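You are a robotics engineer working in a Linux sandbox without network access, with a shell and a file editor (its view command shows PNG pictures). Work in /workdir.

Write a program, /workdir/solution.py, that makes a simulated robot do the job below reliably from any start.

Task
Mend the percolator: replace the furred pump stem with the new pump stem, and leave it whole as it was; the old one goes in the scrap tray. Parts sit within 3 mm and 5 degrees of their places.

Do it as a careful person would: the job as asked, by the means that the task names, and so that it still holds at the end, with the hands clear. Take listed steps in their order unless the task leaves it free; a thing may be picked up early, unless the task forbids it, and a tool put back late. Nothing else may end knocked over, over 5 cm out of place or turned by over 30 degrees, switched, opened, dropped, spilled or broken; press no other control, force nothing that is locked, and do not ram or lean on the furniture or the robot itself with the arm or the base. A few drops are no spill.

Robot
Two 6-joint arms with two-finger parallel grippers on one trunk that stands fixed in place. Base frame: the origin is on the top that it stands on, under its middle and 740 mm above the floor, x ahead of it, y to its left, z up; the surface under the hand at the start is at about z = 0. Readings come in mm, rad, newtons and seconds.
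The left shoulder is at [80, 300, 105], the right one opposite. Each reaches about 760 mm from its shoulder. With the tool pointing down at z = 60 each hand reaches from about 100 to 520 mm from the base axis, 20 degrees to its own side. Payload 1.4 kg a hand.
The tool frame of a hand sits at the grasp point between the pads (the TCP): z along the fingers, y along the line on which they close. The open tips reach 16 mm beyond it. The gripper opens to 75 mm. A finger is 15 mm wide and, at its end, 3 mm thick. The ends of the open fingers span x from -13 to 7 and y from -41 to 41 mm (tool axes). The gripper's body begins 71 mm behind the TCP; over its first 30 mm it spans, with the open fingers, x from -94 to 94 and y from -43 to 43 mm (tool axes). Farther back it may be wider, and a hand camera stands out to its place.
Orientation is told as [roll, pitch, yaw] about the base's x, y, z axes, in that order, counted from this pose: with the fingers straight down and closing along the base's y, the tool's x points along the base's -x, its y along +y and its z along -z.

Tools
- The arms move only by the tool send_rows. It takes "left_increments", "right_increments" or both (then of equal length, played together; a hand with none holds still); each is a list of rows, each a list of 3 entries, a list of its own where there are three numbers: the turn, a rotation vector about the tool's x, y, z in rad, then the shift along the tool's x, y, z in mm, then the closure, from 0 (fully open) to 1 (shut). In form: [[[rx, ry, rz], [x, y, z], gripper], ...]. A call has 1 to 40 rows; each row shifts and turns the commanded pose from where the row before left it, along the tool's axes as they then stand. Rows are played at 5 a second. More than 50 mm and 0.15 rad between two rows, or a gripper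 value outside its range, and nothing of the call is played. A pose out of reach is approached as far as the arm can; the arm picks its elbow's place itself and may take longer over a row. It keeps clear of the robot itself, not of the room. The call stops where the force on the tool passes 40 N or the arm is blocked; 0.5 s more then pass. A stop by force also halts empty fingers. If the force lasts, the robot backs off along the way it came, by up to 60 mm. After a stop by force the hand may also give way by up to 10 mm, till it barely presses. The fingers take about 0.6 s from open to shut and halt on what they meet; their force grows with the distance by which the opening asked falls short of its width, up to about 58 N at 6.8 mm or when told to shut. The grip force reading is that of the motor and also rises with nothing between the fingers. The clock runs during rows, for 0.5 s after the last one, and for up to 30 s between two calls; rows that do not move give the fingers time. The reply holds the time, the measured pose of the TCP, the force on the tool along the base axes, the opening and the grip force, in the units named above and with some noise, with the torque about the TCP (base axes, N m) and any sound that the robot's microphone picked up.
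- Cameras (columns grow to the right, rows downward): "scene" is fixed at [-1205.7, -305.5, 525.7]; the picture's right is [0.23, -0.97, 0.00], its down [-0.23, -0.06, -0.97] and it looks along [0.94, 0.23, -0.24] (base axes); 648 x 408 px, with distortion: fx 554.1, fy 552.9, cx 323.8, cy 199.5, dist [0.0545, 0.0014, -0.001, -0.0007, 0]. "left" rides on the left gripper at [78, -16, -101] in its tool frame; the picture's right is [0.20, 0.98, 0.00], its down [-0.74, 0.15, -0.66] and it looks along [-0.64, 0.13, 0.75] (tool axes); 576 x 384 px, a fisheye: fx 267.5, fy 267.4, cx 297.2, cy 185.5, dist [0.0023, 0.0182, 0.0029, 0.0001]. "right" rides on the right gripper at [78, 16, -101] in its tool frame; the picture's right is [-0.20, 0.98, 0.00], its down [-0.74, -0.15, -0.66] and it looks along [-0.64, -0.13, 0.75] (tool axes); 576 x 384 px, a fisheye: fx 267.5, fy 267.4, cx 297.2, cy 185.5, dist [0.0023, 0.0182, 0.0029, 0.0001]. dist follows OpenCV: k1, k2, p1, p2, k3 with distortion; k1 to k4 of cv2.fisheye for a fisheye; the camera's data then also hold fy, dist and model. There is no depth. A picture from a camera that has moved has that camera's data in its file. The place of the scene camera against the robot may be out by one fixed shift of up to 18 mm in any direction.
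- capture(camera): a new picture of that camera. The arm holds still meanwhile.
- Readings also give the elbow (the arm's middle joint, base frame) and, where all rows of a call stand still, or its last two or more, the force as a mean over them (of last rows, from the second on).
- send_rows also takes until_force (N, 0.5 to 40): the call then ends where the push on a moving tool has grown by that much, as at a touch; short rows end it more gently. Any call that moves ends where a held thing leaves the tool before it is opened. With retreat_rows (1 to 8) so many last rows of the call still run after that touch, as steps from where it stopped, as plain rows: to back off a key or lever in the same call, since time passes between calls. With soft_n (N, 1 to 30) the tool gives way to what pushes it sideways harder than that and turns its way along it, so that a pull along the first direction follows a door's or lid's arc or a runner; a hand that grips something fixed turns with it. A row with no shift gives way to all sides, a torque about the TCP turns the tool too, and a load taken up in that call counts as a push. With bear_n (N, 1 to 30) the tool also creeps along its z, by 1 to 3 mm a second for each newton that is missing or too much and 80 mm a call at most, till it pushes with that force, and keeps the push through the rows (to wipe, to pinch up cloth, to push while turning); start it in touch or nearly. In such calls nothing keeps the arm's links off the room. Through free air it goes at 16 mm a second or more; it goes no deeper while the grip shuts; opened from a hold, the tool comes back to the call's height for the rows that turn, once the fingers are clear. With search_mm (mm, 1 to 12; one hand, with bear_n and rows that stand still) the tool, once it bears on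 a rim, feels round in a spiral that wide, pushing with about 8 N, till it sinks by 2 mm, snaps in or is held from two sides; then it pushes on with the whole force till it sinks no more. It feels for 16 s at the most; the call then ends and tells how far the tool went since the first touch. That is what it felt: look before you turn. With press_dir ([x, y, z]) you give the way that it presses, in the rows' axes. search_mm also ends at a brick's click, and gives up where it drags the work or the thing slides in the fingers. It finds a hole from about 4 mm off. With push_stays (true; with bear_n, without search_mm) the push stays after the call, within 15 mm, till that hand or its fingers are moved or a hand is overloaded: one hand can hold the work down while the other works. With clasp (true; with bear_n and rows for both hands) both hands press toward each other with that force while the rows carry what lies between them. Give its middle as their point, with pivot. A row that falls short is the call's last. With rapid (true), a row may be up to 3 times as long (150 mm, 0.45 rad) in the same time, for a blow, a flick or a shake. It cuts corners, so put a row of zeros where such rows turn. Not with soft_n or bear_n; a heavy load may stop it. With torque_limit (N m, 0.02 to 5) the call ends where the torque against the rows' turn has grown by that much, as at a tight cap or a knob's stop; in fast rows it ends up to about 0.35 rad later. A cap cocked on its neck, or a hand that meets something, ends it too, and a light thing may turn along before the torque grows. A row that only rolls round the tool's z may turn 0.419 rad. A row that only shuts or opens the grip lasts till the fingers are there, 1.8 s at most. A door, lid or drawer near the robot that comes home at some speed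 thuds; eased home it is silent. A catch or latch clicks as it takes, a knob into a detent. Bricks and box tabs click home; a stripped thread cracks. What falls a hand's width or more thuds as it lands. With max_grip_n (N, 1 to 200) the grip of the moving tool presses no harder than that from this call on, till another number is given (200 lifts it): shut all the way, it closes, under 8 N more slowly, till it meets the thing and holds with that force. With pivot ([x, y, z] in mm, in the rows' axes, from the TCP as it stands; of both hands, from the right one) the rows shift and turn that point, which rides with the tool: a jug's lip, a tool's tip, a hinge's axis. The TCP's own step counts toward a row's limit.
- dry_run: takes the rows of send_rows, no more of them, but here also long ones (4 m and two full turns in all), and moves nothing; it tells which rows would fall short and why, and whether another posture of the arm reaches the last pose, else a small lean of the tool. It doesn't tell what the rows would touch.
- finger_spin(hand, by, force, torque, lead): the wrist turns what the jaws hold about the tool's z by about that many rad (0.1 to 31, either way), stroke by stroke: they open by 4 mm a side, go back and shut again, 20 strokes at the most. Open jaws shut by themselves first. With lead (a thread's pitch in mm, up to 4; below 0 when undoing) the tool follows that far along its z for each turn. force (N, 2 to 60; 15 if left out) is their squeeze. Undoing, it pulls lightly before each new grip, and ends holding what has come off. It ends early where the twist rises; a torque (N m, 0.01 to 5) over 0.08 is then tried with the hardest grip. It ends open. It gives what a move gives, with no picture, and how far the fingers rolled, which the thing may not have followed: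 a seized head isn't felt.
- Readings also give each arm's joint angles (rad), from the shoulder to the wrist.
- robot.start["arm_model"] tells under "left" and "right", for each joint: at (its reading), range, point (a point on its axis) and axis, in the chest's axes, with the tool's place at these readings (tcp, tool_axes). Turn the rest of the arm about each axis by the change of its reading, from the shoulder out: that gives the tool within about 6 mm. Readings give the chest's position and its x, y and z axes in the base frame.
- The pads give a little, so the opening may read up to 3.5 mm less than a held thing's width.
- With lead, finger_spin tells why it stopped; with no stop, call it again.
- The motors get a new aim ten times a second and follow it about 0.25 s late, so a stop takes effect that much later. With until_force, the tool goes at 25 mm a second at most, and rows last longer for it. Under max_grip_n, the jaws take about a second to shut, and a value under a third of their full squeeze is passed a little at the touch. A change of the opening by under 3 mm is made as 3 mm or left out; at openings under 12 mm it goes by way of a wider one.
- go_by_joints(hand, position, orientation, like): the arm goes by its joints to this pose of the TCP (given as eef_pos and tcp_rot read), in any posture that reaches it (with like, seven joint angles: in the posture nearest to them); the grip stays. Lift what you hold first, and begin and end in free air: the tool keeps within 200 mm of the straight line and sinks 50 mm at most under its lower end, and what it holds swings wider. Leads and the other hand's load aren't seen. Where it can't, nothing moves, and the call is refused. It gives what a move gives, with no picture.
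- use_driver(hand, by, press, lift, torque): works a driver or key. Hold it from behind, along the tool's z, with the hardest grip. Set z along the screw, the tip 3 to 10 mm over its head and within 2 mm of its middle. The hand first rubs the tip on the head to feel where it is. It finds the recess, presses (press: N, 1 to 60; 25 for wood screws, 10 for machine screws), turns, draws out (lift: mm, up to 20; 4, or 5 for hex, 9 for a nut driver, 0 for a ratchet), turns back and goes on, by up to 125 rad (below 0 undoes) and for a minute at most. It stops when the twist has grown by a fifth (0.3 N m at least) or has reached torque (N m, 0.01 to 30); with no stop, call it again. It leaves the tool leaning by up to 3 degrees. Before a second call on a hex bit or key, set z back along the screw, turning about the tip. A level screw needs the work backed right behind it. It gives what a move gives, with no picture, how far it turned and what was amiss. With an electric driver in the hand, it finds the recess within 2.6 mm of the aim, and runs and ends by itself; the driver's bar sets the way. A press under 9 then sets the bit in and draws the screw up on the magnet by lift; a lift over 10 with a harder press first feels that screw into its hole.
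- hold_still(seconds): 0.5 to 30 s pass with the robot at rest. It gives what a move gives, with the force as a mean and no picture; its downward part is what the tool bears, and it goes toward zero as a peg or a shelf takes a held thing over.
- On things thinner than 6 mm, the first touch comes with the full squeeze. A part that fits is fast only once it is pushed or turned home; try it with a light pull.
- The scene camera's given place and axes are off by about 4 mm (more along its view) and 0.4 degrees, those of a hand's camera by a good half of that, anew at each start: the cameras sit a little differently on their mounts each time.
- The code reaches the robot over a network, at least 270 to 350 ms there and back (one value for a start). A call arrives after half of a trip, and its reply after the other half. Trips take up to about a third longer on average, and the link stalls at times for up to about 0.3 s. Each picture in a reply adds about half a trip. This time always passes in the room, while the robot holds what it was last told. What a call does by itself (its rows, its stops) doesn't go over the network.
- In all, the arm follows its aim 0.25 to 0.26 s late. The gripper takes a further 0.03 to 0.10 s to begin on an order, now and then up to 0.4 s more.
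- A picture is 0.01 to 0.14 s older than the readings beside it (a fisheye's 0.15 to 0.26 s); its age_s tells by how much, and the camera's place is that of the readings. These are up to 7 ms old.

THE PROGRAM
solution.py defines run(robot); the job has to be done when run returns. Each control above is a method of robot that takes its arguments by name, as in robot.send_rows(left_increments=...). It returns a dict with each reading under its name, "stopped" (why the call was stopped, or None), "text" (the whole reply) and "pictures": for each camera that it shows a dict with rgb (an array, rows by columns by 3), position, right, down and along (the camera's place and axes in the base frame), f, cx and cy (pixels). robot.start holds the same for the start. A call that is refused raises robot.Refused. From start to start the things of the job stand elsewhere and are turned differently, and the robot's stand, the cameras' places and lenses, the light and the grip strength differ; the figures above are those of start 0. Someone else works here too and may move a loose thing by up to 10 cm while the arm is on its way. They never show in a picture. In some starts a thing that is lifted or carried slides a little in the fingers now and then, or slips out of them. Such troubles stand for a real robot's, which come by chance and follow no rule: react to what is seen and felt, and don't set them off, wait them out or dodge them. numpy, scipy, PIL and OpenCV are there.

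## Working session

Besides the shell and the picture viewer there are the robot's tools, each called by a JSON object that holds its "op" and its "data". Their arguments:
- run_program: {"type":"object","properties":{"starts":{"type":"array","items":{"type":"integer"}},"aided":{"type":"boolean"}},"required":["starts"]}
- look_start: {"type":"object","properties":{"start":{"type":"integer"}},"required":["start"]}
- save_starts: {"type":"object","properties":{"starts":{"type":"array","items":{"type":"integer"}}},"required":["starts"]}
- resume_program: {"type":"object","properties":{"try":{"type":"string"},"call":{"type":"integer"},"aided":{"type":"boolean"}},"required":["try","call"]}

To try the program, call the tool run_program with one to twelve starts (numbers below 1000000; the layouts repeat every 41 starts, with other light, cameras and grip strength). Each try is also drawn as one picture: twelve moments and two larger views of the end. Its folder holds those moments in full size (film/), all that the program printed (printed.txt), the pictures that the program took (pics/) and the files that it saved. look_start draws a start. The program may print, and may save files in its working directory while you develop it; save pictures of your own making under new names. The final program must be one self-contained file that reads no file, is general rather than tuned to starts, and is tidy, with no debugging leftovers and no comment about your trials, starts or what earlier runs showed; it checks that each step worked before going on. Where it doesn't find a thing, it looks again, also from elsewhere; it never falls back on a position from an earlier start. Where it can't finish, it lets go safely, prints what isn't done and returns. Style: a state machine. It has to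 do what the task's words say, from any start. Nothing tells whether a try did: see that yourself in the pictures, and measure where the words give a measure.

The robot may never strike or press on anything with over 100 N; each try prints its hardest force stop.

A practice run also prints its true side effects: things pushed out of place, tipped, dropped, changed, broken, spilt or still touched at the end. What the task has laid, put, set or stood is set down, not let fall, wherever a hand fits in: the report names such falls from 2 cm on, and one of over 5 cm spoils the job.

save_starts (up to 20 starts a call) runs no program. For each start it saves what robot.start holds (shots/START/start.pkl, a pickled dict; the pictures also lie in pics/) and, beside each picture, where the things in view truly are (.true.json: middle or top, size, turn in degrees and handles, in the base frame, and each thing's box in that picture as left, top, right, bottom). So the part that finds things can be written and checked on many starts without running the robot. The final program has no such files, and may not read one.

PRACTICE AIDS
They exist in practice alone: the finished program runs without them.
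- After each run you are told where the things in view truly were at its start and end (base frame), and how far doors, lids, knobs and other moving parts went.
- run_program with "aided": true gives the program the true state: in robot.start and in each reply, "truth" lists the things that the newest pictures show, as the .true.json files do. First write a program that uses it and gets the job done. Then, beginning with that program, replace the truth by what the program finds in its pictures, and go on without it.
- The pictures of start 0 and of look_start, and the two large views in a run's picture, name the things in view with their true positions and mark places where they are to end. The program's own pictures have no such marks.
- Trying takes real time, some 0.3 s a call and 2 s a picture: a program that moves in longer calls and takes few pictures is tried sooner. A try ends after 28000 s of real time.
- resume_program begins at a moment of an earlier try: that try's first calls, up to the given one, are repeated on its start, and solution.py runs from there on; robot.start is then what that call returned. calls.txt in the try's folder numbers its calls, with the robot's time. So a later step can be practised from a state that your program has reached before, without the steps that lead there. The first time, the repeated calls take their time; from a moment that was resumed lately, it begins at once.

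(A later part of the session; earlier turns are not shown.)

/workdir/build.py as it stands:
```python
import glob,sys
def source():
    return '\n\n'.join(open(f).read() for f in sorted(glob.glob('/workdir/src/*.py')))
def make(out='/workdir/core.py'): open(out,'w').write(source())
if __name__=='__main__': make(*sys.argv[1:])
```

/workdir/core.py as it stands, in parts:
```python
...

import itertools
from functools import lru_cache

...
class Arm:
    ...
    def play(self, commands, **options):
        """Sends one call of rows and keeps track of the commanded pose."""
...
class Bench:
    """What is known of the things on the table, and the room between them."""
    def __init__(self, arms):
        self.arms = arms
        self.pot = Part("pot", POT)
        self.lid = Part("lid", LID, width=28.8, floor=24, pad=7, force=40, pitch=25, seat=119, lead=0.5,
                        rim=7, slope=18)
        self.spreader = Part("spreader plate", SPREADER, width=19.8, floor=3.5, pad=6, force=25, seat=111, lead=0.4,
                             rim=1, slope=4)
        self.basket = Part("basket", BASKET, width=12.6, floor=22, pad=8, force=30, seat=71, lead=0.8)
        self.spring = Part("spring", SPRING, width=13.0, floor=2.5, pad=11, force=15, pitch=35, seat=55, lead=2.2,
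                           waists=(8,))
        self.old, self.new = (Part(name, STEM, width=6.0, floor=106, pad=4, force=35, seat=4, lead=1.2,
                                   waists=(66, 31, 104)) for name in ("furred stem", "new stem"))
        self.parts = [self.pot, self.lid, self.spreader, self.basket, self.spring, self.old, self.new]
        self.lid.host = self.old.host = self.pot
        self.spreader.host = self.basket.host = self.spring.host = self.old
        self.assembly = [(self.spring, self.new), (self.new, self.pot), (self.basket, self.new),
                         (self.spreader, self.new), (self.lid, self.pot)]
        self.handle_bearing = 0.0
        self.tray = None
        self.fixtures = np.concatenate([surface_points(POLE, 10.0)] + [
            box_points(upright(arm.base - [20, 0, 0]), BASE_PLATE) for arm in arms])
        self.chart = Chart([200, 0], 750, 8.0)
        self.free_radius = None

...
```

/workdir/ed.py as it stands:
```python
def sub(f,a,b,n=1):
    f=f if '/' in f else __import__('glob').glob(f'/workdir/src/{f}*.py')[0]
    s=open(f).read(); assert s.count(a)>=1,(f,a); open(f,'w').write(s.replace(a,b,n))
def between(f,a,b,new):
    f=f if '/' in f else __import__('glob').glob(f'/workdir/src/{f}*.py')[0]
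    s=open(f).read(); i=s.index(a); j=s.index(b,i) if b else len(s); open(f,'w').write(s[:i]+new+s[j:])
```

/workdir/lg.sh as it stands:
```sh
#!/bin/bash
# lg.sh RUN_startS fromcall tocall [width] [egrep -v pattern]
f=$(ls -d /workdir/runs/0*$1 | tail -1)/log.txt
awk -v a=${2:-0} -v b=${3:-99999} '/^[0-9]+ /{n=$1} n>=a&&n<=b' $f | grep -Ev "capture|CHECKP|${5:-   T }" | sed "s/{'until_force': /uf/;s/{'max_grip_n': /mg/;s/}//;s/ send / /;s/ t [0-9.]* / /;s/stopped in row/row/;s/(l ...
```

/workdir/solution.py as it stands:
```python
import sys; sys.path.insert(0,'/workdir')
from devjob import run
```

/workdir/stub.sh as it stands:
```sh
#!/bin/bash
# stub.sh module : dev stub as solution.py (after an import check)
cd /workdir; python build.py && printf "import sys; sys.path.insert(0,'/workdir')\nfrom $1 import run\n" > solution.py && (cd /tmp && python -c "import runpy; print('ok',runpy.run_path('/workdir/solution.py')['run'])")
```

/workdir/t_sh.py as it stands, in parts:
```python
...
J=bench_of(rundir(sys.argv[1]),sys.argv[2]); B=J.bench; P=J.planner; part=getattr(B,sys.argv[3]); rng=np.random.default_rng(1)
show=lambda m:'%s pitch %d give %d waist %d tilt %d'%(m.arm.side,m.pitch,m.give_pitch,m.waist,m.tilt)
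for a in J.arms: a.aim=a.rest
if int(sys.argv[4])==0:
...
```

```bash
cd /workdir && sed -i 's/waists=(66, 31, 104)/waists=(71, 29, 104)/' src/50_bench.py && python build.py core.py && cat > t_w.py <<'EOF'
import re
s=open('t_sh.py').read()
if 'B.new.waists' not in s:
    s=s.replace("for a in J.arms: a.aim=a.rest","B.new.waists=B.old.waists=Bench(J.arms).new.waists\nfor a in J.arms: a.aim=a.rest")
    open('t_sh.py','w').write(s)
EOF
python t_w.py; (python t_sh.py 72_start231 192 new 0; python t_sh.py 72_start231 192 new 14) > o1.txt 2>&1 & (python t_sh.py 72_start231 192 spring 14; python t_sh.py 72_start231 192 lid 14) > o2.txt 2>&1; wait; cat o1.txt o2.txt
```

```text
30.387697219848633 left pitch 0 give 0 waist 29 tilt -35
ang 4 d 165 gap 25 yaw -128 RIGHT left pitch 15 give 15 waist 71 tilt 18 5s
ang 118 d 105 gap 14 yaw 18 RIGHT left pitch 10 give 10 waist 29 tilt -18 2s
ang -170 d 143 gap 19 yaw 14 RIGHT left pitch 25 give 25 waist 71 tilt -18 8s
ang 166 d 140 gap 28 yaw 15 RIGHT left pitch 10 give 10 waist 71 tilt -18 2s
ang -166 d 118 gap 8 yaw -15 RIGHT left pitch 15 give 15 waist 29 tilt -35 7s
ang -158 d 131 gap 25 yaw 127 RIGHT right pitch -30 give 65 waist 71 tilt -18 1s
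ang 33 d 89 gap 25 yaw 122 - 1s
ang 3 d 116 gap 4 yaw 91 - 23s
ang 130 d 156 gap 14 yaw -10 RIGHT left pitch 5 give 5 waist 71 tilt 0 1s
ang 142 d 106 gap 19 yaw 32 RIGHT left pitch 15 give 15 waist 71 tilt -18 1s
ang -92 d 145 gap 4 yaw -104 - 1s
ang -142 d 130 gap 36 yaw -43 RIGHT right pitch -15 give 65 waist 71 tilt 18 1s
ang -57 d 120 gap 8 yaw -109 - 1s
ang 179 d 87 gap 15 yaw -88 - 26s
ang 4 d 165 gap 35 yaw -128 - 2s
ang 162 d 94 gap 29 yaw -28 RIGHT left pitch 40 give -30 waist 8 tilt 0 3s
ang 118 d 105 gap 26 yaw 18 RIGHT left pitch 40 give -30 waist 8 tilt 0 3s
ang -17 d 75 gap 9 yaw -35 - 2s
ang -107 d 89 gap 23 yaw 90 - 2s
ang -79 d 113 gap 28 yaw 173 - 2s
ang -80 d 78 gap 12 yaw 169 - 2s
ang 6 d 73 gap 6 yaw 44 - 2s
ang -166 d 118 gap 30 yaw -15 RIGHT right pitch -30 give 40 waist 8 tilt 0 5s
ang -158 d 131 gap 39 yaw 127 RIGHT left pitch -30 give -30 waist 8 tilt 0 2s
ang 33 d 89 gap 25 yaw 122 RIGHT left pitch -25 give -25 waist 8 tilt 0 6s
ang -127 d 150 gap 31 yaw 66 RIGHT right pitch 30 give -35 waist 8 tilt 0 3s
ang 103 d 81 gap 16 yaw 109 - 2s
ang -111 d 69 gap 4 yaw 128 - 2s
ang 162 d 94 gap 11 yaw -28 RIGHT 2s
ang -170 d 143 gap 15 yaw 14 RIGHT 1s
ang -107 d 89 gap 5 yaw 90 RIGHT 6s
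ang 166 d 140 gap 34 yaw 15 RIGHT 1s
ang 3 d 116 gap 7 yaw 91 - 1s
ang 130 d 156 gap 27 yaw -10 RIGHT 1s
ang 142 d 106 gap 5 yaw 32 RIGHT 2s
ang -171 d 134 gap 15 yaw 151 RIGHT 2s
ang 132 d 130 gap 15 yaw 112 RIGHT 2s
ang 170 d 145 gap 33 yaw 105 RIGHT 2s
ang 167 d 104 gap 7 yaw -74 RIGHT 5s
ang 45 d 136 gap 7 yaw 8 RIGHT 2s
ang 130 d 141 gap 26 yaw 37 RIGHT 1s
ang -124 d 116 gap 8 yaw -128 RIGHT 1s
```

```bash
cd /workdir && echo '{"ck":"runs/072_start231/ck_192.pkl","stop":5,"state":"choose","do":"J.troubles=4; J.bench.new.waists=J.bench.old.waists=(71,29,104)"}' > conf.json && ./stub.sh devjob && cat devjob.py | head -150
```

```text
ok <function run at 0x7f88dec5c900>
"""dev only: runs the Job with logs, picture dumps and checkpoints. conf.json: {"ck":path,"stop":n}"""
import harness,core,functools,sys,traceback
from harness import *
KEY={'pot':'percolator pot','lid':'percolator lid','spreader plate':'spreader','basket':'grounds','spring':'spring','furred stem':'furred','new stem':'new pump'}
W=None;J=None
def true_base(name):
    try: t=W.truth(KEY[name])
    except IndexError: return None
    p=np.array([*t['centre'][:2],t['foot_top_z'][0]],float)
    if name=='pot': p-=6*heading(np.radians(t['yaw']))
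    return p
def nearest(shape,pose):
    c=[(n,true_base(n)) for n in KEY if {'pot':POT,'lid':LID,'spreader plate':SPREADER,'basket':BASKET,'spring':SPRING}.get(n,STEM) is shape]
    c=[(n,p) for n,p in c if p is not None]
    if not c: return '?',''
    n,p=min(c,key=lambda e:length(e[1]-pose.p)); return n,f"err {pose.p-p} tilt {W.truth(KEY[n])['tilt']}"
SH={id(v):k for k,v in vars(core).items() if isinstance(v,Shape)}
depth=[0]
def spy(name):
    f=getattr(core,name)
    def g(shape,*a,**k):
        depth[0]+=1
        try: r=f(shape,*a,**k); shape=SPRING if name=='fit_spring' else shape
        finally: depth[0]-=1
        if not depth[0]:
            n,e=nearest(shape,r[0]); W.log(f'   {name[:8]} {SH[id(shape)]} {r[0].p} lean {np.degrees(r[0].R[:2,2])} q {r[1]:.2f} {e}')
            with open('fits.pkl','ab') as o: pickle.dump((W.last,name,SH[id(shape)],r[0],r[1]),o)
        return r
    setattr(core,name,g)
for n in('fit_standing','fit_held','search_standing','fit_spring','fit_lying','fit_leaning'): spy(n)
_fh=core.find_handle
_cal=core.calibrate
def cal(chain,m,P,F):
    r=_cal(chain,m,P,F); W.log('   cal',len(F[0]),'%.2f'%r[1],np.degrees(chain.offsets),chain.shift); return r
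core.calibrate=cal
def fh(*a):
    r=_fh(*a)
    try: W.log(f"   handle {np.degrees(r[0]):.1f} dark {r[1]:.2f} err {np.degrees(wrap(r[0]-np.radians(W.truth('percolator pot')['yaw']))):.1f}")
    except IndexError: pass
    return r
core.find_handle=fh
_dk=core.darkest
def dk(points,*a):
    r=_dk(points,*a)
    if points.shape[1]==5: W.log('   bar shift %.1f dark %.2f width %d'%(r[0]@span(20,1),r[1],(r[0]>0).sum()))
    return r
core.darkest=dk
_look=Arm.look
def look(a):
    p=_look(a); W.last=W.n
    if J.pictures or a.chain.offsets.any(): dump(p,str(W.n))
    return p
Arm.look=look
_play=Arm.play
def play(a,*x,**k):
    try: return _play(a,*x,**k)
    finally:
        e=np.degrees(a.command.angle_to(a.read_pose))
        if e>1.3 or length(a.lag)>6: W.log(f'   ?? command off {e:.1f} deg, lag {a.lag}')
Arm.play=play
_feel=Arm.feel
def feel(a,*x,**k):
    r=_feel(a,*x,**k)
    if r: W.log(f'   feel short {r:.1f}')
    return r
Arm.feel=feel
_sight=Bench.sight
def sight(B,part,c,reach,p):
    depth[0]+=1
    try: r=_sight(B,part,c,reach,p)
    finally: depth[0]-=1
    t=W.T and W.truth(KEY[part.name])
    W.log(f'   sight {part.name} reach {reach}',*(['-'] if r is None else [part.shape.middle(r),'yaw %.0f lean %.0f'%(np.degrees(bearing(r.R[:,2])),lean_of(r.R[:,2]))]),'| true',t and (t['centre'],t['tilt']))
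    if r is not None:
        with open('fits.pkl','ab') as o: pickle.dump((W.last,'sight',SH[id(part.shape)],r,1),o)
    return r
Bench.sight=sight
_off=Job.off_stem
def off(J,stem):
    r=_off(J,stem); W.log('   OFF',stem.name,r); return r
Job.off_stem=off
_fl=core.fit_leaning
def fl(shape,seat,P,sc):
    r=_fl(shape,seat,P,sc); W.log('   TIP',np.degrees(r[0].R[:,2]@seat.R)[:2],'q %.2f'%r[1],'true',W.truth('new pump')['tilt'],true_base('new stem')-true_base('pot')); return r
core.fit_leaning=fl
class W0:
    def __init__(s,W): s.start=pickle.load(open('/workdir/shots/0/start.pkl','rb'))
def boot(robot,ck):
    global W,J
    W,(J,state)=restore(robot,'/workdir/'+ck)
    fresh=Bench(J.arms)
    for k,v in Job(W0(W)).__dict__.items(): J.__dict__.setdefault(k,v)
    for p,f in zip(J.bench.parts,fresh.parts): p.__dict__.update({k:v for k,v in f.__dict__.items() if k not in('host','place','shifted','astray','lost','correction') or k not in p.__dict__})
    if not hasattr(J.planner,'snags'): J.planner=Planner(J.bench)
    for a in J.arms: a.rest=a.posed(-52,300,220,25)
    if J.move is not None: J.move.__dict__.setdefault("opening",J.move.part.opening); J.move.__dict__.setdefault("give_roll",0)
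    return W,J,state
def run(robot):
    global W,J
    conf=json.load(open('/workdir/conf.json'))
    if conf.get('ck'):
        W,J,state=boot(robot,conf['ck'])
        state=conf.get('state',state); exec(conf.get('do',''))
    else: W=Wrap(robot); J=Job(W); state='survey'
    count=[0]
    for name in STATES:
        def wrapped(self,f=getattr(Job,name),name=name):
            m=self.move
            if name=='locate' and not os.path.exists('p/sl0.pkl'):
                for a in self.arms:
                    for i,p in enumerate([p for p in self.pictures if p.arm is a][:10]): dump(p,f's{a.side[0]}{i}')
                P=self.pictures; self.pictures=[]; save(W,(self,name),f'{W.n}'); self.pictures=P
                if conf.get('stop',99)<0: return None
            if name in('choose','align','recover'):
                if name=='choose':
                    self.pictures=[]; count[0]+=1
                save(W,(self,name),f'{W.n}'); W.pt()
                if count[0]>conf.get('stop',99): return None
            W.log(f'== {name} call {W.n}',*([m.arm.side,m.part.name,'->',m.host.name if m.host else m.spot,'pitch',m.pitch,getattr(m,'give_pitch',None) or '','swings',np.degrees([m.take_swing,m.give_swing])] if m and name in('approach','reach_handle') else []))
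            if name=='seat':
                held=(m.arm.pose*self.grip).p; th=true_base(m.part.name); tt=true_base(m.host.name)
                if th is not None and tt is not None:
                    d=(held-th)-(self.target-tt); d=turn([0,0,-(m.arm.outward(self.target)+m.give_swing)])@d
                    W.log(f'   REL {m.part.name.split()[0]} out {d[0]:.1f} side {d[1]:.1f} pitch {m.pitch} nudge {self.nudges}')
            try: return f(self)
            except Exception as e: W.log('!! ',name,repr(e)); raise
        wrapped.__name__=name; setattr(Job,name,wrapped)
    try: J.run(getattr(J,state))
    except SystemExit: pass
    W.pt()
    if 'truth' in robot.start and conf.get('final',1):
        W.log('END',W.n,W.t)
STATES=[n for n in 'survey level locate look_round choose reach_handle take_handle approach grasp lift set_down pinch turn_over align find_host seek seat back_off press_lid release check check_lean recover give_up finish'.split() if hasattr(Job,n)]
def drops(*plan):
    """plan: (part name, place, pitch change, roll): lets the part go there after it is lifted"""
    plan=list(plan); f=Job.lift
    def lift(J):
        r=f(J)
        if plan and plan[0][0] in J.move.part.name:
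            _,place,pitch,roll=plan.pop(0); arm=J.move.arm; place=np.array(place,float)
            J.travel(arm,Pose(at_height(place,170),pointing(arm.outward(place),J.move.pitch))); R=pointing(arm.outward(place),J.move.pitch+pitch,roll); arm.move(Pose(at_height(place,170),R),Pose(place,R))
            try: arm.grip(75)
            finally: arm.aim=arm.pose
            W.hold_still(seconds=2); raise Slipped('forced')
        return r
    lift.__name__='lift'; Job.lift=lift
def loose():
    f=Job.seat; n=[0]
    def seat(J):
        if J.move.part is J.bench.basket and not n[0]:
```

{"op": "resume_program", "data": {"try": "072_start231", "call": 192, "aided": true}}

```text
start 231: the program ran to its end; ended at 688 s after 96 calls; force stops 0; side effects: none; picture: runs/076_start231/film.png
truly, at the start (base frame, mm): percolator pot middle [350.0, 108.0, 63.0], turned -157.0 degrees; new pump stem middle [39.0, 105.0, 69.0], turned 107.0 degrees; percolator lid middle [355.0, 111.0, 143.0], turned -157.0 degrees; perc scrap top [177.0, -106.0, 4.0], turned -135.0 degrees; coffee can middle [262.0, -474.0, 70.0], turned -145.0 degrees; scrap tray middle [177.0, -106.0, 14.0], turned -135.0 degrees; percolator leaflet middle [556.0, -18.0, 133.0], turned -143.0 degrees
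truly, at the end (base frame, mm): percolator pot middle [350.0, 109.0, 63.0], turned -157.0 degrees; new pump stem middle [334.0, 568.0, 69.0], turned 60.0 degrees; basket spring middle [333.0, 568.0, 63.0], turned -68.0 degrees; grounds basket middle [338.0, 279.0, 20.0], turned -128.0 degrees; spreader plate middle [230.0, 519.0, 8.0], turned -60.0 degrees; percolator lid middle [353.0, 433.0, 24.0], turned -92.0 degrees; perc scrap top [177.0, -106.0, 4.0], turned -135.0 degrees; coffee can middle [262.0, -474.0, 70.0], turned -145.0 degrees
grasp: something slipped from the left hand
grasp: something slipped from the left hand
Not done: the new stem isn't seated on the pot; the basket isn't seated on the new stem; the spreader plate isn't seated on the new stem; the lid isn't seated on the pot; the furred stem isn't in the scrap tray
```

```bash
cd /workdir && ./lg.sh 76_start231 1 1000 170 "command off|sight new stem reach 130 -" | sed -E 's/^   T .*(percopot [^|]*).*(newstem [^|]*).*/   T \2/' | head -170
```

```text
193 l 14  [217.9,187.3,192.5] F [0.4,-0.1,0.4] w 74.9 0.0
   sight new stem reach 130 [278.4 141.4  14. ] yaw 45 lean 102 | true ([279.0,138.0,17.0],101)
== grasp call 194
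195 l 2  [217.6,187.2,192.6] F [0.0,-0.2,0.3] w 29.9 0.0
196 l 16  [245.2,112.3,78.5] F [0.5,-1.3,0.2] w 29.9 0.1
   fit_lyin STEM [231.6  93.1  27.5] lean [39.1 40. ] q 0.72 err [-47.4 -44.9  59.5] tilt 101
198 l 1  [243.9,111.3,78.7] F [0.8,0.3,0.7] w 29.9 0.0
199 l 8 uf5 [244.2,110.8,37.2] F [0.4,0.3,0.8] w 29.9 0.0
200 l 1  [244.9,111.2,35.4] F [-1.1,-0.1,0.0] w 29.9 0.2
201 l 4 mg35 [245.5,109.3,38.3] F [0.4,-0.5,0.6] w 5.9 41.7 row 1 the held thing left the tool; the commanded pose is now the measured one
!!  grasp Slipped('something slipped from the left hand')
   T newstem [282.0,140.0] [-32.0,65.0] t101 
== recover call 201
202 l 2  [245.5,109.2,38.1] F [0.6,0.3,-0.4] w 29.9 0.1
203 l 15 uf10 [243.2,109.5,185.4] F [-0.9,0.3,-0.8] w 29.9 0.1
   T newstem [281.0,139.0] [-31.0,64.0] t101 
== choose call 203
== approach call 203 left new stem -> [333.2 564.    0. ] pitch -25 55 swings [95.4 90. ]
204 l 16  [217.8,188.4,192.7] F [0.8,-0.7,-0.7] w 75.0 0.1
   sight new stem reach 130 [282.2 140.9  13.5] yaw 49 lean 102 | true ([281.0,139.0,16.0],101)
== grasp call 205
206 l 2  [217.2,188.3,193.0] F [-0.3,-0.5,0.0] w 30.0 0.0
207 l 16  [245.3,113.0,79.1] F [0.1,-0.9,-0.1] w 30.0 0.0
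   fit_lyin STEM [234.2  92.5  27.3] lean [38.3 40.7] q 0.75 err [-46.8 -46.5  58.3] tilt 101
209 l 1  [246.2,111.0,78.0] F [0.2,0.4,0.0] w 30.0 0.0
210 l 8 uf5 [246.3,110.3,36.9] F [0.2,0.4,0.8] w 30.0 0.1
211 l 1  [246.9,111.0,35.8] F [-0.3,0.8,0.7] w 30.0 0.1
212 l 4 mg35 [247.1,108.9,39.1] F [-1.1,0.0,1.1] w 5.9 36.7 row 2 the held thing left the tool; the commanded pose is now the measured one
!!  grasp Slipped('something slipped from the left hand')
   T newstem [283.0,139.0] [-34.0,67.0] t101 
== recover call 212
213 l 2  [247.2,108.6,38.9] F [-0.3,-0.1,0.5] w 29.9 0.0
214 l 15 uf10 [245.6,109.5,185.8] F [-1.1,0.1,-0.8] w 29.9 0.1
   T newstem [284.0,138.0] [-31.0,64.0] t101 
== choose call 214
== approach call 214 left new stem -> [333.2 564.    0. ] pitch -25 55 swings [95.4 90. ]
215 l 17  [218.2,188.8,192.7] F [0.6,-0.4,-0.9] w 74.8 0.1
   sight new stem reach 130 [283. 141.  14.] yaw 47 lean 103 | true ([284.0,138.0,16.0],101)
== grasp call 216
217 l 2  [217.0,189.2,192.1] F [0.2,-0.4,0.1] w 29.6 0.1
218 l 16  [244.7,112.0,78.3] F [-0.7,0.1,0.1] w 29.6 0.1
   fit_lyin STEM [235.2  92.9  28.7] lean [35.4 43.2] q 0.62 err [-48.8 -45.1  59.7] tilt 101
220 l 1  [246.1,112.2,79.7] F [0.4,0.2,0.1] w 29.6 0.0
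221 l 8 uf5 [246.1,112.2,37.4] F [0.1,0.4,1.1] w 29.6 0.2
222 l 1  [246.7,112.2,36.5] F [0.0,0.9,-0.9] w 29.6 0.0
223 l 4 mg35 [248.7,109.6,40.4] F [-0.5,0.3,0.7] w 5.9 34.0
== lift call 223
224 l 6 uf8 [245.7,111.6,70.4] F [-0.1,-0.2,-0.8] w 5.9 34.3
   fit_held STEM [234.9  92.1  58.6] lean [35.4 42.9] q 0.77 err [-44.1 -49.9  62.6] tilt 101
== set_down call 225
226 l 40  [242.7,491.6,205.6] F [-1.8,-0.2,-0.4] w 5.9 33.8
227 l 10  [326.9,573.5,88.7] F [-2.2,-0.9,-0.3] w 5.9 33.7
   fit_held STEM [331.5 561.4  39.4] lean [-11.4  13.3] q 0.59 err [ 16.5 -20.6  -2.6] tilt 24
229 l 2  [327.3,576.1,77.3] F [-0.2,-0.7,0.4] w 5.9 34.0
230 l 13 uf4 [327.4,577.2,43.4] F [-0.2,-0.1,-0.3] w 5.9 33.9 row 13 TOUCH
   feel short 5.9
== release call 230
231 l 2  [328.2,578.2,43.5] F [-1.1,-0.7,0.4] w 29.9 0.0
232 l 11  [333.4,581.9,120.0] F [-0.3,0.0,-0.1] w 29.9 0.1 left hand out of reach,approached as far as the arm can: row 9 (row 9: joint 4 at its end (1 is at the shoulder
== check call 232
233 l 23  [241.0,514.3,199.5] F [0.4,0.2,0.3] w 75.0 0.1
   search_s STEM [333.6 568.6  -2.3] lean [0. 0.] q 0.92 err [-0.4  1.6 -2.3] tilt 0
   T newstem [334.0,567.0] [0.0,137.0] t0 
== choose call 234
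== approach call 234 left furred stem -> [126.4  33.2   0. ] pitch 30  swings [-15.   0.]
235 l 10  [341.2,334.1,196.9] F [-1.0,-0.4,-0.4] w 75.0 0.1
   search_s STEM [435.5 326.6  -3.1] lean [0. 0.] q 0.91 err [-4.5  0.6 -3.1] tilt 0
== grasp call 236
237 l 5  [429.2,325.0,173.5] F [0.9,1.0,1.0] w 75.0 0.0
   fit_stan STEM [436.7 325.   -2.7] lean [ 0.4 -0. ] q 0.87 err [-3.3 -1.  -2.7] tilt 0
239 l 1  [433.4,324.8,174.8] F [-1.1,0.3,-0.5] w 30.4 0.1
240 l 8 uf5 [432.0,324.6,133.1] F [0.4,0.7,0.5] w 30.4 0.1
241 l 1  [432.7,325.8,131.3] F [-0.9,0.8,-0.4] w 30.4 0.0
242 l 1  [434.4,326.0,132.5] F [-0.5,-0.4,-1.1] w 30.4 0.1
243 l 4 mg35 [435.4,326.3,132.7] F [-0.5,-1.2,0.7] w 5.9 32.7
== lift call 243
244 l 6 uf8 [435.0,327.2,167.1] F [-0.6,0.3,-0.8] w 5.9 31.4
   fit_held STEM [438.  322.6  30.1] lean [0.5 1.5] q 0.92 err [-1.  -0.4 -3.9] tilt 1
== set_down call 245
246 l 32  [111.0,21.7,199.5] F [0.1,-1.0,0.2] w 5.9 31.7
   fit_held STEM [123.2  30.4  63.8] lean [2.3 1.3] q 0.85 err [0.2 0.4 2.8] tilt 1
248 l 3  [108.1,19.9,160.9] F [0.4,-0.3,0.5] w 5.9 32.1
249 l 13 uf4 [107.9,18.4,137.5] F [0.0,0.5,-1.2] w 5.9 32.5 row 10 TOUCH
   feel short 23.2
== release call 249
250 l 2  [107.8,18.4,137.6] F [0.4,0.4,0.8] w 29.9 0.1
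251 l 4  [107.7,18.0,164.2] F [0.4,0.9,-0.2] w 29.9 0.1
== check call 251
252 l 5  [100.7,100.7,177.8] F [0.4,0.0,0.2] w 75.0 0.0
   search_s STEM [120.2  30.3   2.1] lean [0. 0.] q 0.84 err [0.2 2.3 2.1] tilt 0
   T newstem [334.0,567.0] [0.0,137.0] t0 
== choose call 253
== approach call 253 left spring -> new stem pitch 35  swings [0. 0.]
254 l 1  [100.2,100.3,185.3] F [0.2,0.5,-1.0] w 75.0 0.2
   search_s STEM [119.7  30.3   2.1] lean [0. 0.] q 0.86 err [-0.3  2.3  2.1] tilt 0
== grasp call 255
256 l 4  [146.9,68.3,185.8] F [0.3,0.4,-0.1] w 75.0 0.0
258 l 5  [55.1,47.5,191.7] F [0.1,0.0,-1.2] w 75.0 0.0
   fit_stan STEM [120.2  32.2   4.4] lean [1.1 1.2] q 0.75 err [0.2 4.2 4.4] tilt 0
260 l 2  [102.9,24.9,183.0] F [-0.4,0.1,0.6] w 51.1 0.0
261 l 16 uf5 [98.0,20.6,92.4] F [-0.3,0.4,0.3] w 36.1 0.1
262 l 1  [102.5,21.6,92.5] F [-0.7,0.0,0.6] w 36.1 0.1
263 l 4 mg15 [102.3,21.5,92.5] F [-0.2,0.0,0.2] w 12.3 15.9
   fit_stan STEM [119.3  29.3   1.6] lean [0.4 2. ] q 0.78 err [1.3 1.3 1.6] tilt 0
   OFF furred stem [-0.7  0.3  0. ]
== lift call 264
265 l 16 uf8 [106.1,24.6,184.7] F [-0.4,0.3,-1.0] w 12.3 16.5
   T newstem [334.0,567.0] [0.0,137.0] t0 
== align call 266
267 l 32  [337.4,514.7,174.6] F [-1.1,-0.6,-1.6] w 12.3 16.6
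269 l 5  [263.3,589.8,185.4] F [0.9,-0.5,-0.5] w 12.3 16.3
   fit_stan STEM [332.7 566.4  -0.6] lean [ 0.8 -1.1] q 0.76 err [-1.3 -0.6 -0.6] tilt 0
== seat call 270
   REL spring out -0.5 side -2.8 pitch 35 nudge 0
271 l 7  [325.9,573.7,177.3] F [-0.1,-0.4,-1.2] w 12.3 16.2
272 l 1  [326.6,575.1,184.3] F [-0.8,-1.2,-0.3] w 12.3 16.6
273 l 1  [325.9,574.7,183.2] F [-0.3,-0.8,-0.8] w 12.3 16.7
274 l 1  [325.4,574.4,183.2] F [0.5,0.4,0.0] w 12.3 16.7
275 l 3 uf5 [324.9,574.1,175.6] F [0.6,0.8,1.0] w 12.3 16.8
276 l 1  [324.8,573.8,174.3] F [0.1,0.2,0.1] w 12.3 16.3
277 l 1  [325.0,574.2,174.2] F [0.0,-1.5,-1.0] w 12.3 16.6
278 l 1  [325.9,573.9,175.0] F [-0.3,-0.5,-0.4] w 12.3 16.6
279 l 1  [325.5,574.7,175.3] F [-0.5,-0.3,-0.4] w 12.3 16.6
280 l 40 uf3 [323.0,573.0,95.1] F [0.6,0.0,1.5] w 12.3 15.9
281 l 8 uf3 [323.8,573.5,91.6] F [-0.4,-1.3,-0.4] w 12.3 16.0 row 5 TOUCH
   feel short 11.8
   fit_stan STEM [332.3 566.9   0.4] lean [ 1.6 -0.1] q 0.92 err [-1.7 -1.1  0.4] tilt 0
   OFF new stem [-3.7 -0.2  0. ]
== release call 282
283 l 2  [323.1,573.3,91.6] F [-0.3,1.2,0.0] w 37.4 0.0
284 l 4 mg15 [323.2,572.8,91.2] F [-0.3,-0.2,-1.0] w 12.5 11.7
285 l 2  [323.2,572.8,91.2] F [-0.1,1.0,-1.0] w 36.5 0.2
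286 l 9  [322.1,572.1,190.7] F [-1.2,-0.4,-0.1] w 36.5 0.1
== check call 286
287 l 5  [256.0,527.7,208.2] F [-0.2,1.5,0.7] w 74.5 0.1
   search_s STEM [333.5 569.6  -3.5] lean [0. 0.] q 0.86 err [-0.5  1.6 -3.5] tilt 0
   T newstem [334.0,568.0] [0.0,137.0] t0 
   T newstem [334.0,568.0] [0.0,137.0] t0 
END 288 687.6
```

```bash
cd /workdir && cat src/30_arm.py; grep -h "left the tool" runs/0[4-7]*/log.txt 2>/dev/null | cut -c1-150 | head -50; ls runs/076_start231 | head -30
```

```text
class Trouble(Exception):
    """A step didn't come off."""


class Moved(Trouble):
    """A thing isn't where it was last seen."""


class Hemmed(Trouble):
    """An arm has no clear way."""


class Slipped(Trouble):
    """The held part is gone."""


class Arm:
    """One arm with its camera. Poses are true ones, save those named read."""

    def __init__(self, robot, side):
        self.robot, self.side = robot, side
        start = robot.start
        chest = Pose(start["chest position"], orthonormal(np.transpose(start["chest axes"])))
        self.chain = Chain(start["arm_model"][side], chest)
        self.base = self.chain.base
        self.inward = -np.sign(self.base[1])
        self.take_readings(start)
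        self.read_mount = self.read_pose.inverse() * Picture(start["pictures"][side]).read_pose
        self.mount = self.read_mount
        self.command = self.read_pose
        self.lag = np.zeros(3)
        self.aim = self.pose
        self.closure = 0.0
        self.heard = ""
        self.rest = self.posed(-52, 300, 220, 25)

    def take_readings(self, reply):
        def reading(name):
            return np.array(reply[f"{self.side}_{name}"], float)
        self.read_pose = Pose(reading("eef_pos"),
                              Rotation.from_euler("xyz", reading("tcp_rot")).as_matrix() @ FINGERS_DOWN)
        self.q = reading("joint angles")[Chain.JOINTS]
        self.width = float(reading("width"))

    @property
    def pose(self):
        return self.chain.true_pose(self.read_pose, self.q)

    def spot(self, angle, radius, z):
        """A point so many degrees inward from straight ahead of the arm's base."""
        return at_height(self.base + radius * heading(self.inward * np.radians(angle)), z)

    def posed(self, angle, radius, z, pitch, swing=0, roll=0):
        """The pose at that spot; swing and roll are degrees inward."""
        point = self.spot(angle, radius, z)
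        return Pose(point, pointing(self.outward(point) + self.inward * np.radians(swing), pitch, self.inward * roll))

    def outward(self, point):
        return bearing(point - self.base)

    def look(self):
        picture = Picture(self.robot.capture(camera=self.side)["pictures"][self.side])
        picture.q, picture.arm = self.q, self
        self.locate(picture)
        picture.mask_own_hand(self.width)
        return picture

    def locate(self, picture):
        picture.tool = self.chain.true_pose(picture.read_pose * self.read_mount.inverse(), picture.q)
        picture.camera = picture.tool * self.mount

    def commands_for(self, poses):
        p, R, _, _ = self.chain.frames(self.chain.solve(poses)[0])
        return [Pose(place + self.lag, axes) for place, axes in zip(p, R)]

    def rows_for(self, commands):
        steps = [a.inverse() * b for a, b in zip([self.command] + commands, commands)]
        return [[turn_of(step.R).tolist(), step.p.tolist(), self.closure] for step in steps]

    def play(self, commands, **options):
        """Sends one call of rows and keeps track of the commanded pose."""
        reply = self.robot.send_rows(**{f"{self.side}_increments": self.rows_for(commands)}, **options)
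        self.take_readings(reply)
        if "on the row's line" in reply["text"]:
            self.command = nearest_along([self.command] + commands, self.read_pose.p)
        elif reply["stopped"] or "out of reach" in reply["text"] or "now the measured" in reply["text"]:
            self.command, self.lag = self.read_pose, np.zeros(3)
        else:
            self.command = commands[-1]
        self.heard += "".join(line for line in reply["text"].splitlines() if line.startswith("heard"))
        if "left the tool" in reply["text"]:
            self.aim = self.pose
            raise Slipped(f"something slipped from the {self.side} hand")
        return reply

    def move(self, *goals, step=25.0, **options):
        """Goes through the goals on straight lines. Returns the last reply."""
        commands = [self.command]
        for command in self.commands_for(in_steps([self.aim, *goals], step)):
            commands += in_steps([commands[-1], command], 45.0, 0.14)
        for i in range(1, len(commands), 40):
            reply = self.play(commands[i:i + 40], **options)
            if reply["stopped"] or self.command is not commands[i:i + 40][-1]:
                break
        self.aim = goals[-1] if self.command is commands[-1] else self.pose
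        return reply

    def settle(self, goal, tolerance, step=25.0):
        """Goes to the goal and takes out what the soft joints leave of the way; for use in free air."""
        if goal is not self.aim:
            self.move(goal, step=step)
        for share in (0.9, 0.6, 0.6, 0.6):
            miss = goal.p - self.pose.p
            if not tolerance < length(miss) < 12 or goal is not self.aim:
                break
            self.lag = self.lag + share * miss
            self.move(goal)
        if length(goal.p - self.pose.p) > tolerance + 3:
            raise Trouble(f"the {self.side} hand doesn't get to its place")

    def feel(self, goal, force, step, slack=0.0):
        """Goes to the goal until something bears against the hand. Returns how far it stays from there.

        The joints' friction can feel like a touch, so a stop farther off than slack has to come twice.
        """
        short = np.inf
        while self.move(goal, step=step, until_force=force)["stopped"]:
            self.aim = Pose(self.pose.p, goal.R)
            before, short = short, length(goal.p - self.pose.p)
            if short < slack or before - short < 1.5:
                return short
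        return 0.0 if self.aim is goal else length(goal.p - self.pose.p)

    def grip(self, opening, force=None):
        """Opens to so many mm, or with 0 shuts with that force."""
        self.closure = 1 - opening / 75
        options = {} if force is None else {"max_grip_n": force}
        return self.play([self.command] * (2 if force is None else 4), **options)


def in_steps(poses, step, angle=0.1):
    """The poses after the first, with more between them where they lie far apart."""
    result = []
    for a, b in zip(poses, poses[1:]):
        count = int(max(1, np.ceil(length(b.p - a.p) / step), np.ceil(a.angle_to(b) / angle)))
        result += [a.towards(b, i / count) for i in range(1, count)] + [b]
    return result


def nearest_along(poses, point):
    """The pose on the way through the poses that is nearest to the point."""
    shares = [np.dot(point - a.p, b.p - a.p) / max(length(b.p - a.p) ** 2, 1e-9) for a, b in zip(poses, poses[1:])]
    return min((a.towards(b, np.clip(share, 0, 1)) for a, b, share in zip(poses, poses[1:], shares)),
               key=lambda pose: length(pose.p - point))
310 send l 19  t 647.6 [328.7, 338.2, 162.0] F [-0.7, -0.3, -0.5] w 7.8 0.2 heard: thud stopped in row 12 (left hand): the held thing left the tool; t
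141 send l 30  t 331.4 [215.6, 200.7, 176.7] F [0.6, -0.5, 0.6] w 0.0 34.2 heard: thud stopped in row 15 (left hand): the held thing left the tool; th
67 send l 32  t 161.8 [305.8, 426.7, 122.3] F [0.6, -1.0, -0.8] w 0.0 14.0 heard: thud stopped in row 27 (left hand): the held thing left the tool; th
333 send l 33  t 722.8 [246.2, 333.4, 231.7] F [-0.1, 0.3, 0.0] w 0.0 9.3 heard: thud stopped in row 16 (left hand): the held thing left the tool; the
68 send l 26  t 164.5 [350.5, 275.4, 183.3] F [-1.2, 0.1, -0.6] w 0.0 32.9 stopped in row 10 (left hand): the held thing left the tool; the commanded 
201 send l 29  t 425.9 [225.0, 588.7, 120.4] F [0.1, 0.0, -0.2] w 0.0 0.7 stopped in row 4 (left hand): the held thing left the tool; the commanded po
271 send l 22  t 563.4 [254.1, 484.8, 175.7] F [-1.2, -0.6, -0.5] w 0.0 7.5 stopped in row 5 (left hand): the held thing left the tool; the commanded 
222 send l 15  t 496.5 [253.4, 262.6, 195.5] F [-0.4, 0.1, -0.9] w 0.0 21.6 heard: thud stopped in row 4 (left hand): the held thing left the tool; th
257 send l 20  t 571.0 [389.5, 428.4, 89.8] F [0.3, -0.5, 0.5] w 0.0 29.0 stopped in row 4 (left hand): the held thing left the tool; the commanded po
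220 send l 19  t 469.5 [326.2, 217.5, 130.7] F [-1.3, 0.2, -0.3] w 0.0 0.0 stopped in row 8 (left hand): the held thing left the tool; the commanded p
263 send l 34  t 571.8 [242.5, 489.1, 199.4] F [0.3, -0.9, 1.1] w 0.0 18.5 stopped in row 7 (left hand): the held thing left the tool; the commanded p
326 send l 22  t 718.4 [273.5, 416.0, 112.4] F [-0.2, -0.2, -0.2] w 0.7 0.0 stopped in row 6 (left hand): the held thing left the tool; the commanded 
289 send l 22  t 601.2 [303.1, 420.2, 207.5] F [-0.1, 0.2, 0.0] w 0.0 35.5 heard: thud stopped in row 11 (left hand): the held thing left the tool; th
60 send l 6 {'until_force': 25} t 144.1 [348.0, 103.2, 204.5] F [0.4, 0.0, 0.0] w 0.0 0.1 heard: pop stopped in row 6 (left hand): the held thing left
86 send l 31  t 220.2 [306.5, 450.5, 124.4] F [0.9, 0.2, 1.0] w 0.0 41.1 stopped in row 26 (left hand): the held thing left the tool; the commanded po
159 send l 31  t 371.1 [180.1, 148.1, 208.0] F [-0.1, 1.0, 0.0] w 0.0 43.0 stopped in row 12 (left hand): the held thing left the tool; the commanded 
64 send l 33  t 159.8 [345.5, 351.4, 153.8] F [0.3, 0.0, 0.3] w 0.0 1.5 heard: thud stopped in row 22 (left hand): the held thing left the tool; the c
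201 send l 4 {'max_grip_n': 35} t 484.0 [245.5, 109.3, 38.3] F [0.4, -0.5, 0.6] w 5.9 41.7 stopped in row 1 (left hand): the held thing left the tool;
212 send l 4 {'max_grip_n': 35} t 515.6 [247.1, 108.9, 39.1] F [-1.1, 0.0, 1.1] w 5.9 36.7 stopped in row 2 (left hand): the held thing left the tool;
calls.txt
ck_192.pkl
ck_201.pkl
ck_203.pkl
ck_212.pkl
ck_214.pkl
ck_234.pkl
ck_253.pkl
ck_266.pkl
ck_288.pkl
film
film.png
fits.pkl
log.txt
p
pics
printed.txt
solution.py
```

```bash
cd /workdir && cat > e_tmp.py <<'EOF'
from ed import *
sub('30','''        """Opens to so many mm, or with 0 shuts with that force."""
        self.closure = 1 - opening / 75
        options = {} if force is None else {"max_grip_n": force}
        return self.play([self.command] * (2 if force is None else 4), **options)
''','''        """Opens to so many mm, or with 0 shuts with that force. The width then tells what is held."""
        self.closure = 1 - opening / 75
        options = {} if force is None else {"max_grip_n": force}
        with contextlib.suppress(Slipped):
            self.play([self.command] * (2 if force is None else 4), **options)
''')
sub('00','import itertools\n','import contextlib\nimport itertools\n')
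EOF
python e_tmp.py && grep -n "= arm.grip\|return arm.grip\|grip(.*)\[" src/*.py; python build.py core.py; echo '{}' > conf.json; python build.py solution.py; awk 'length>120' src/*.py; cp solution.py cand_077.py
```

```text
(no output)
```

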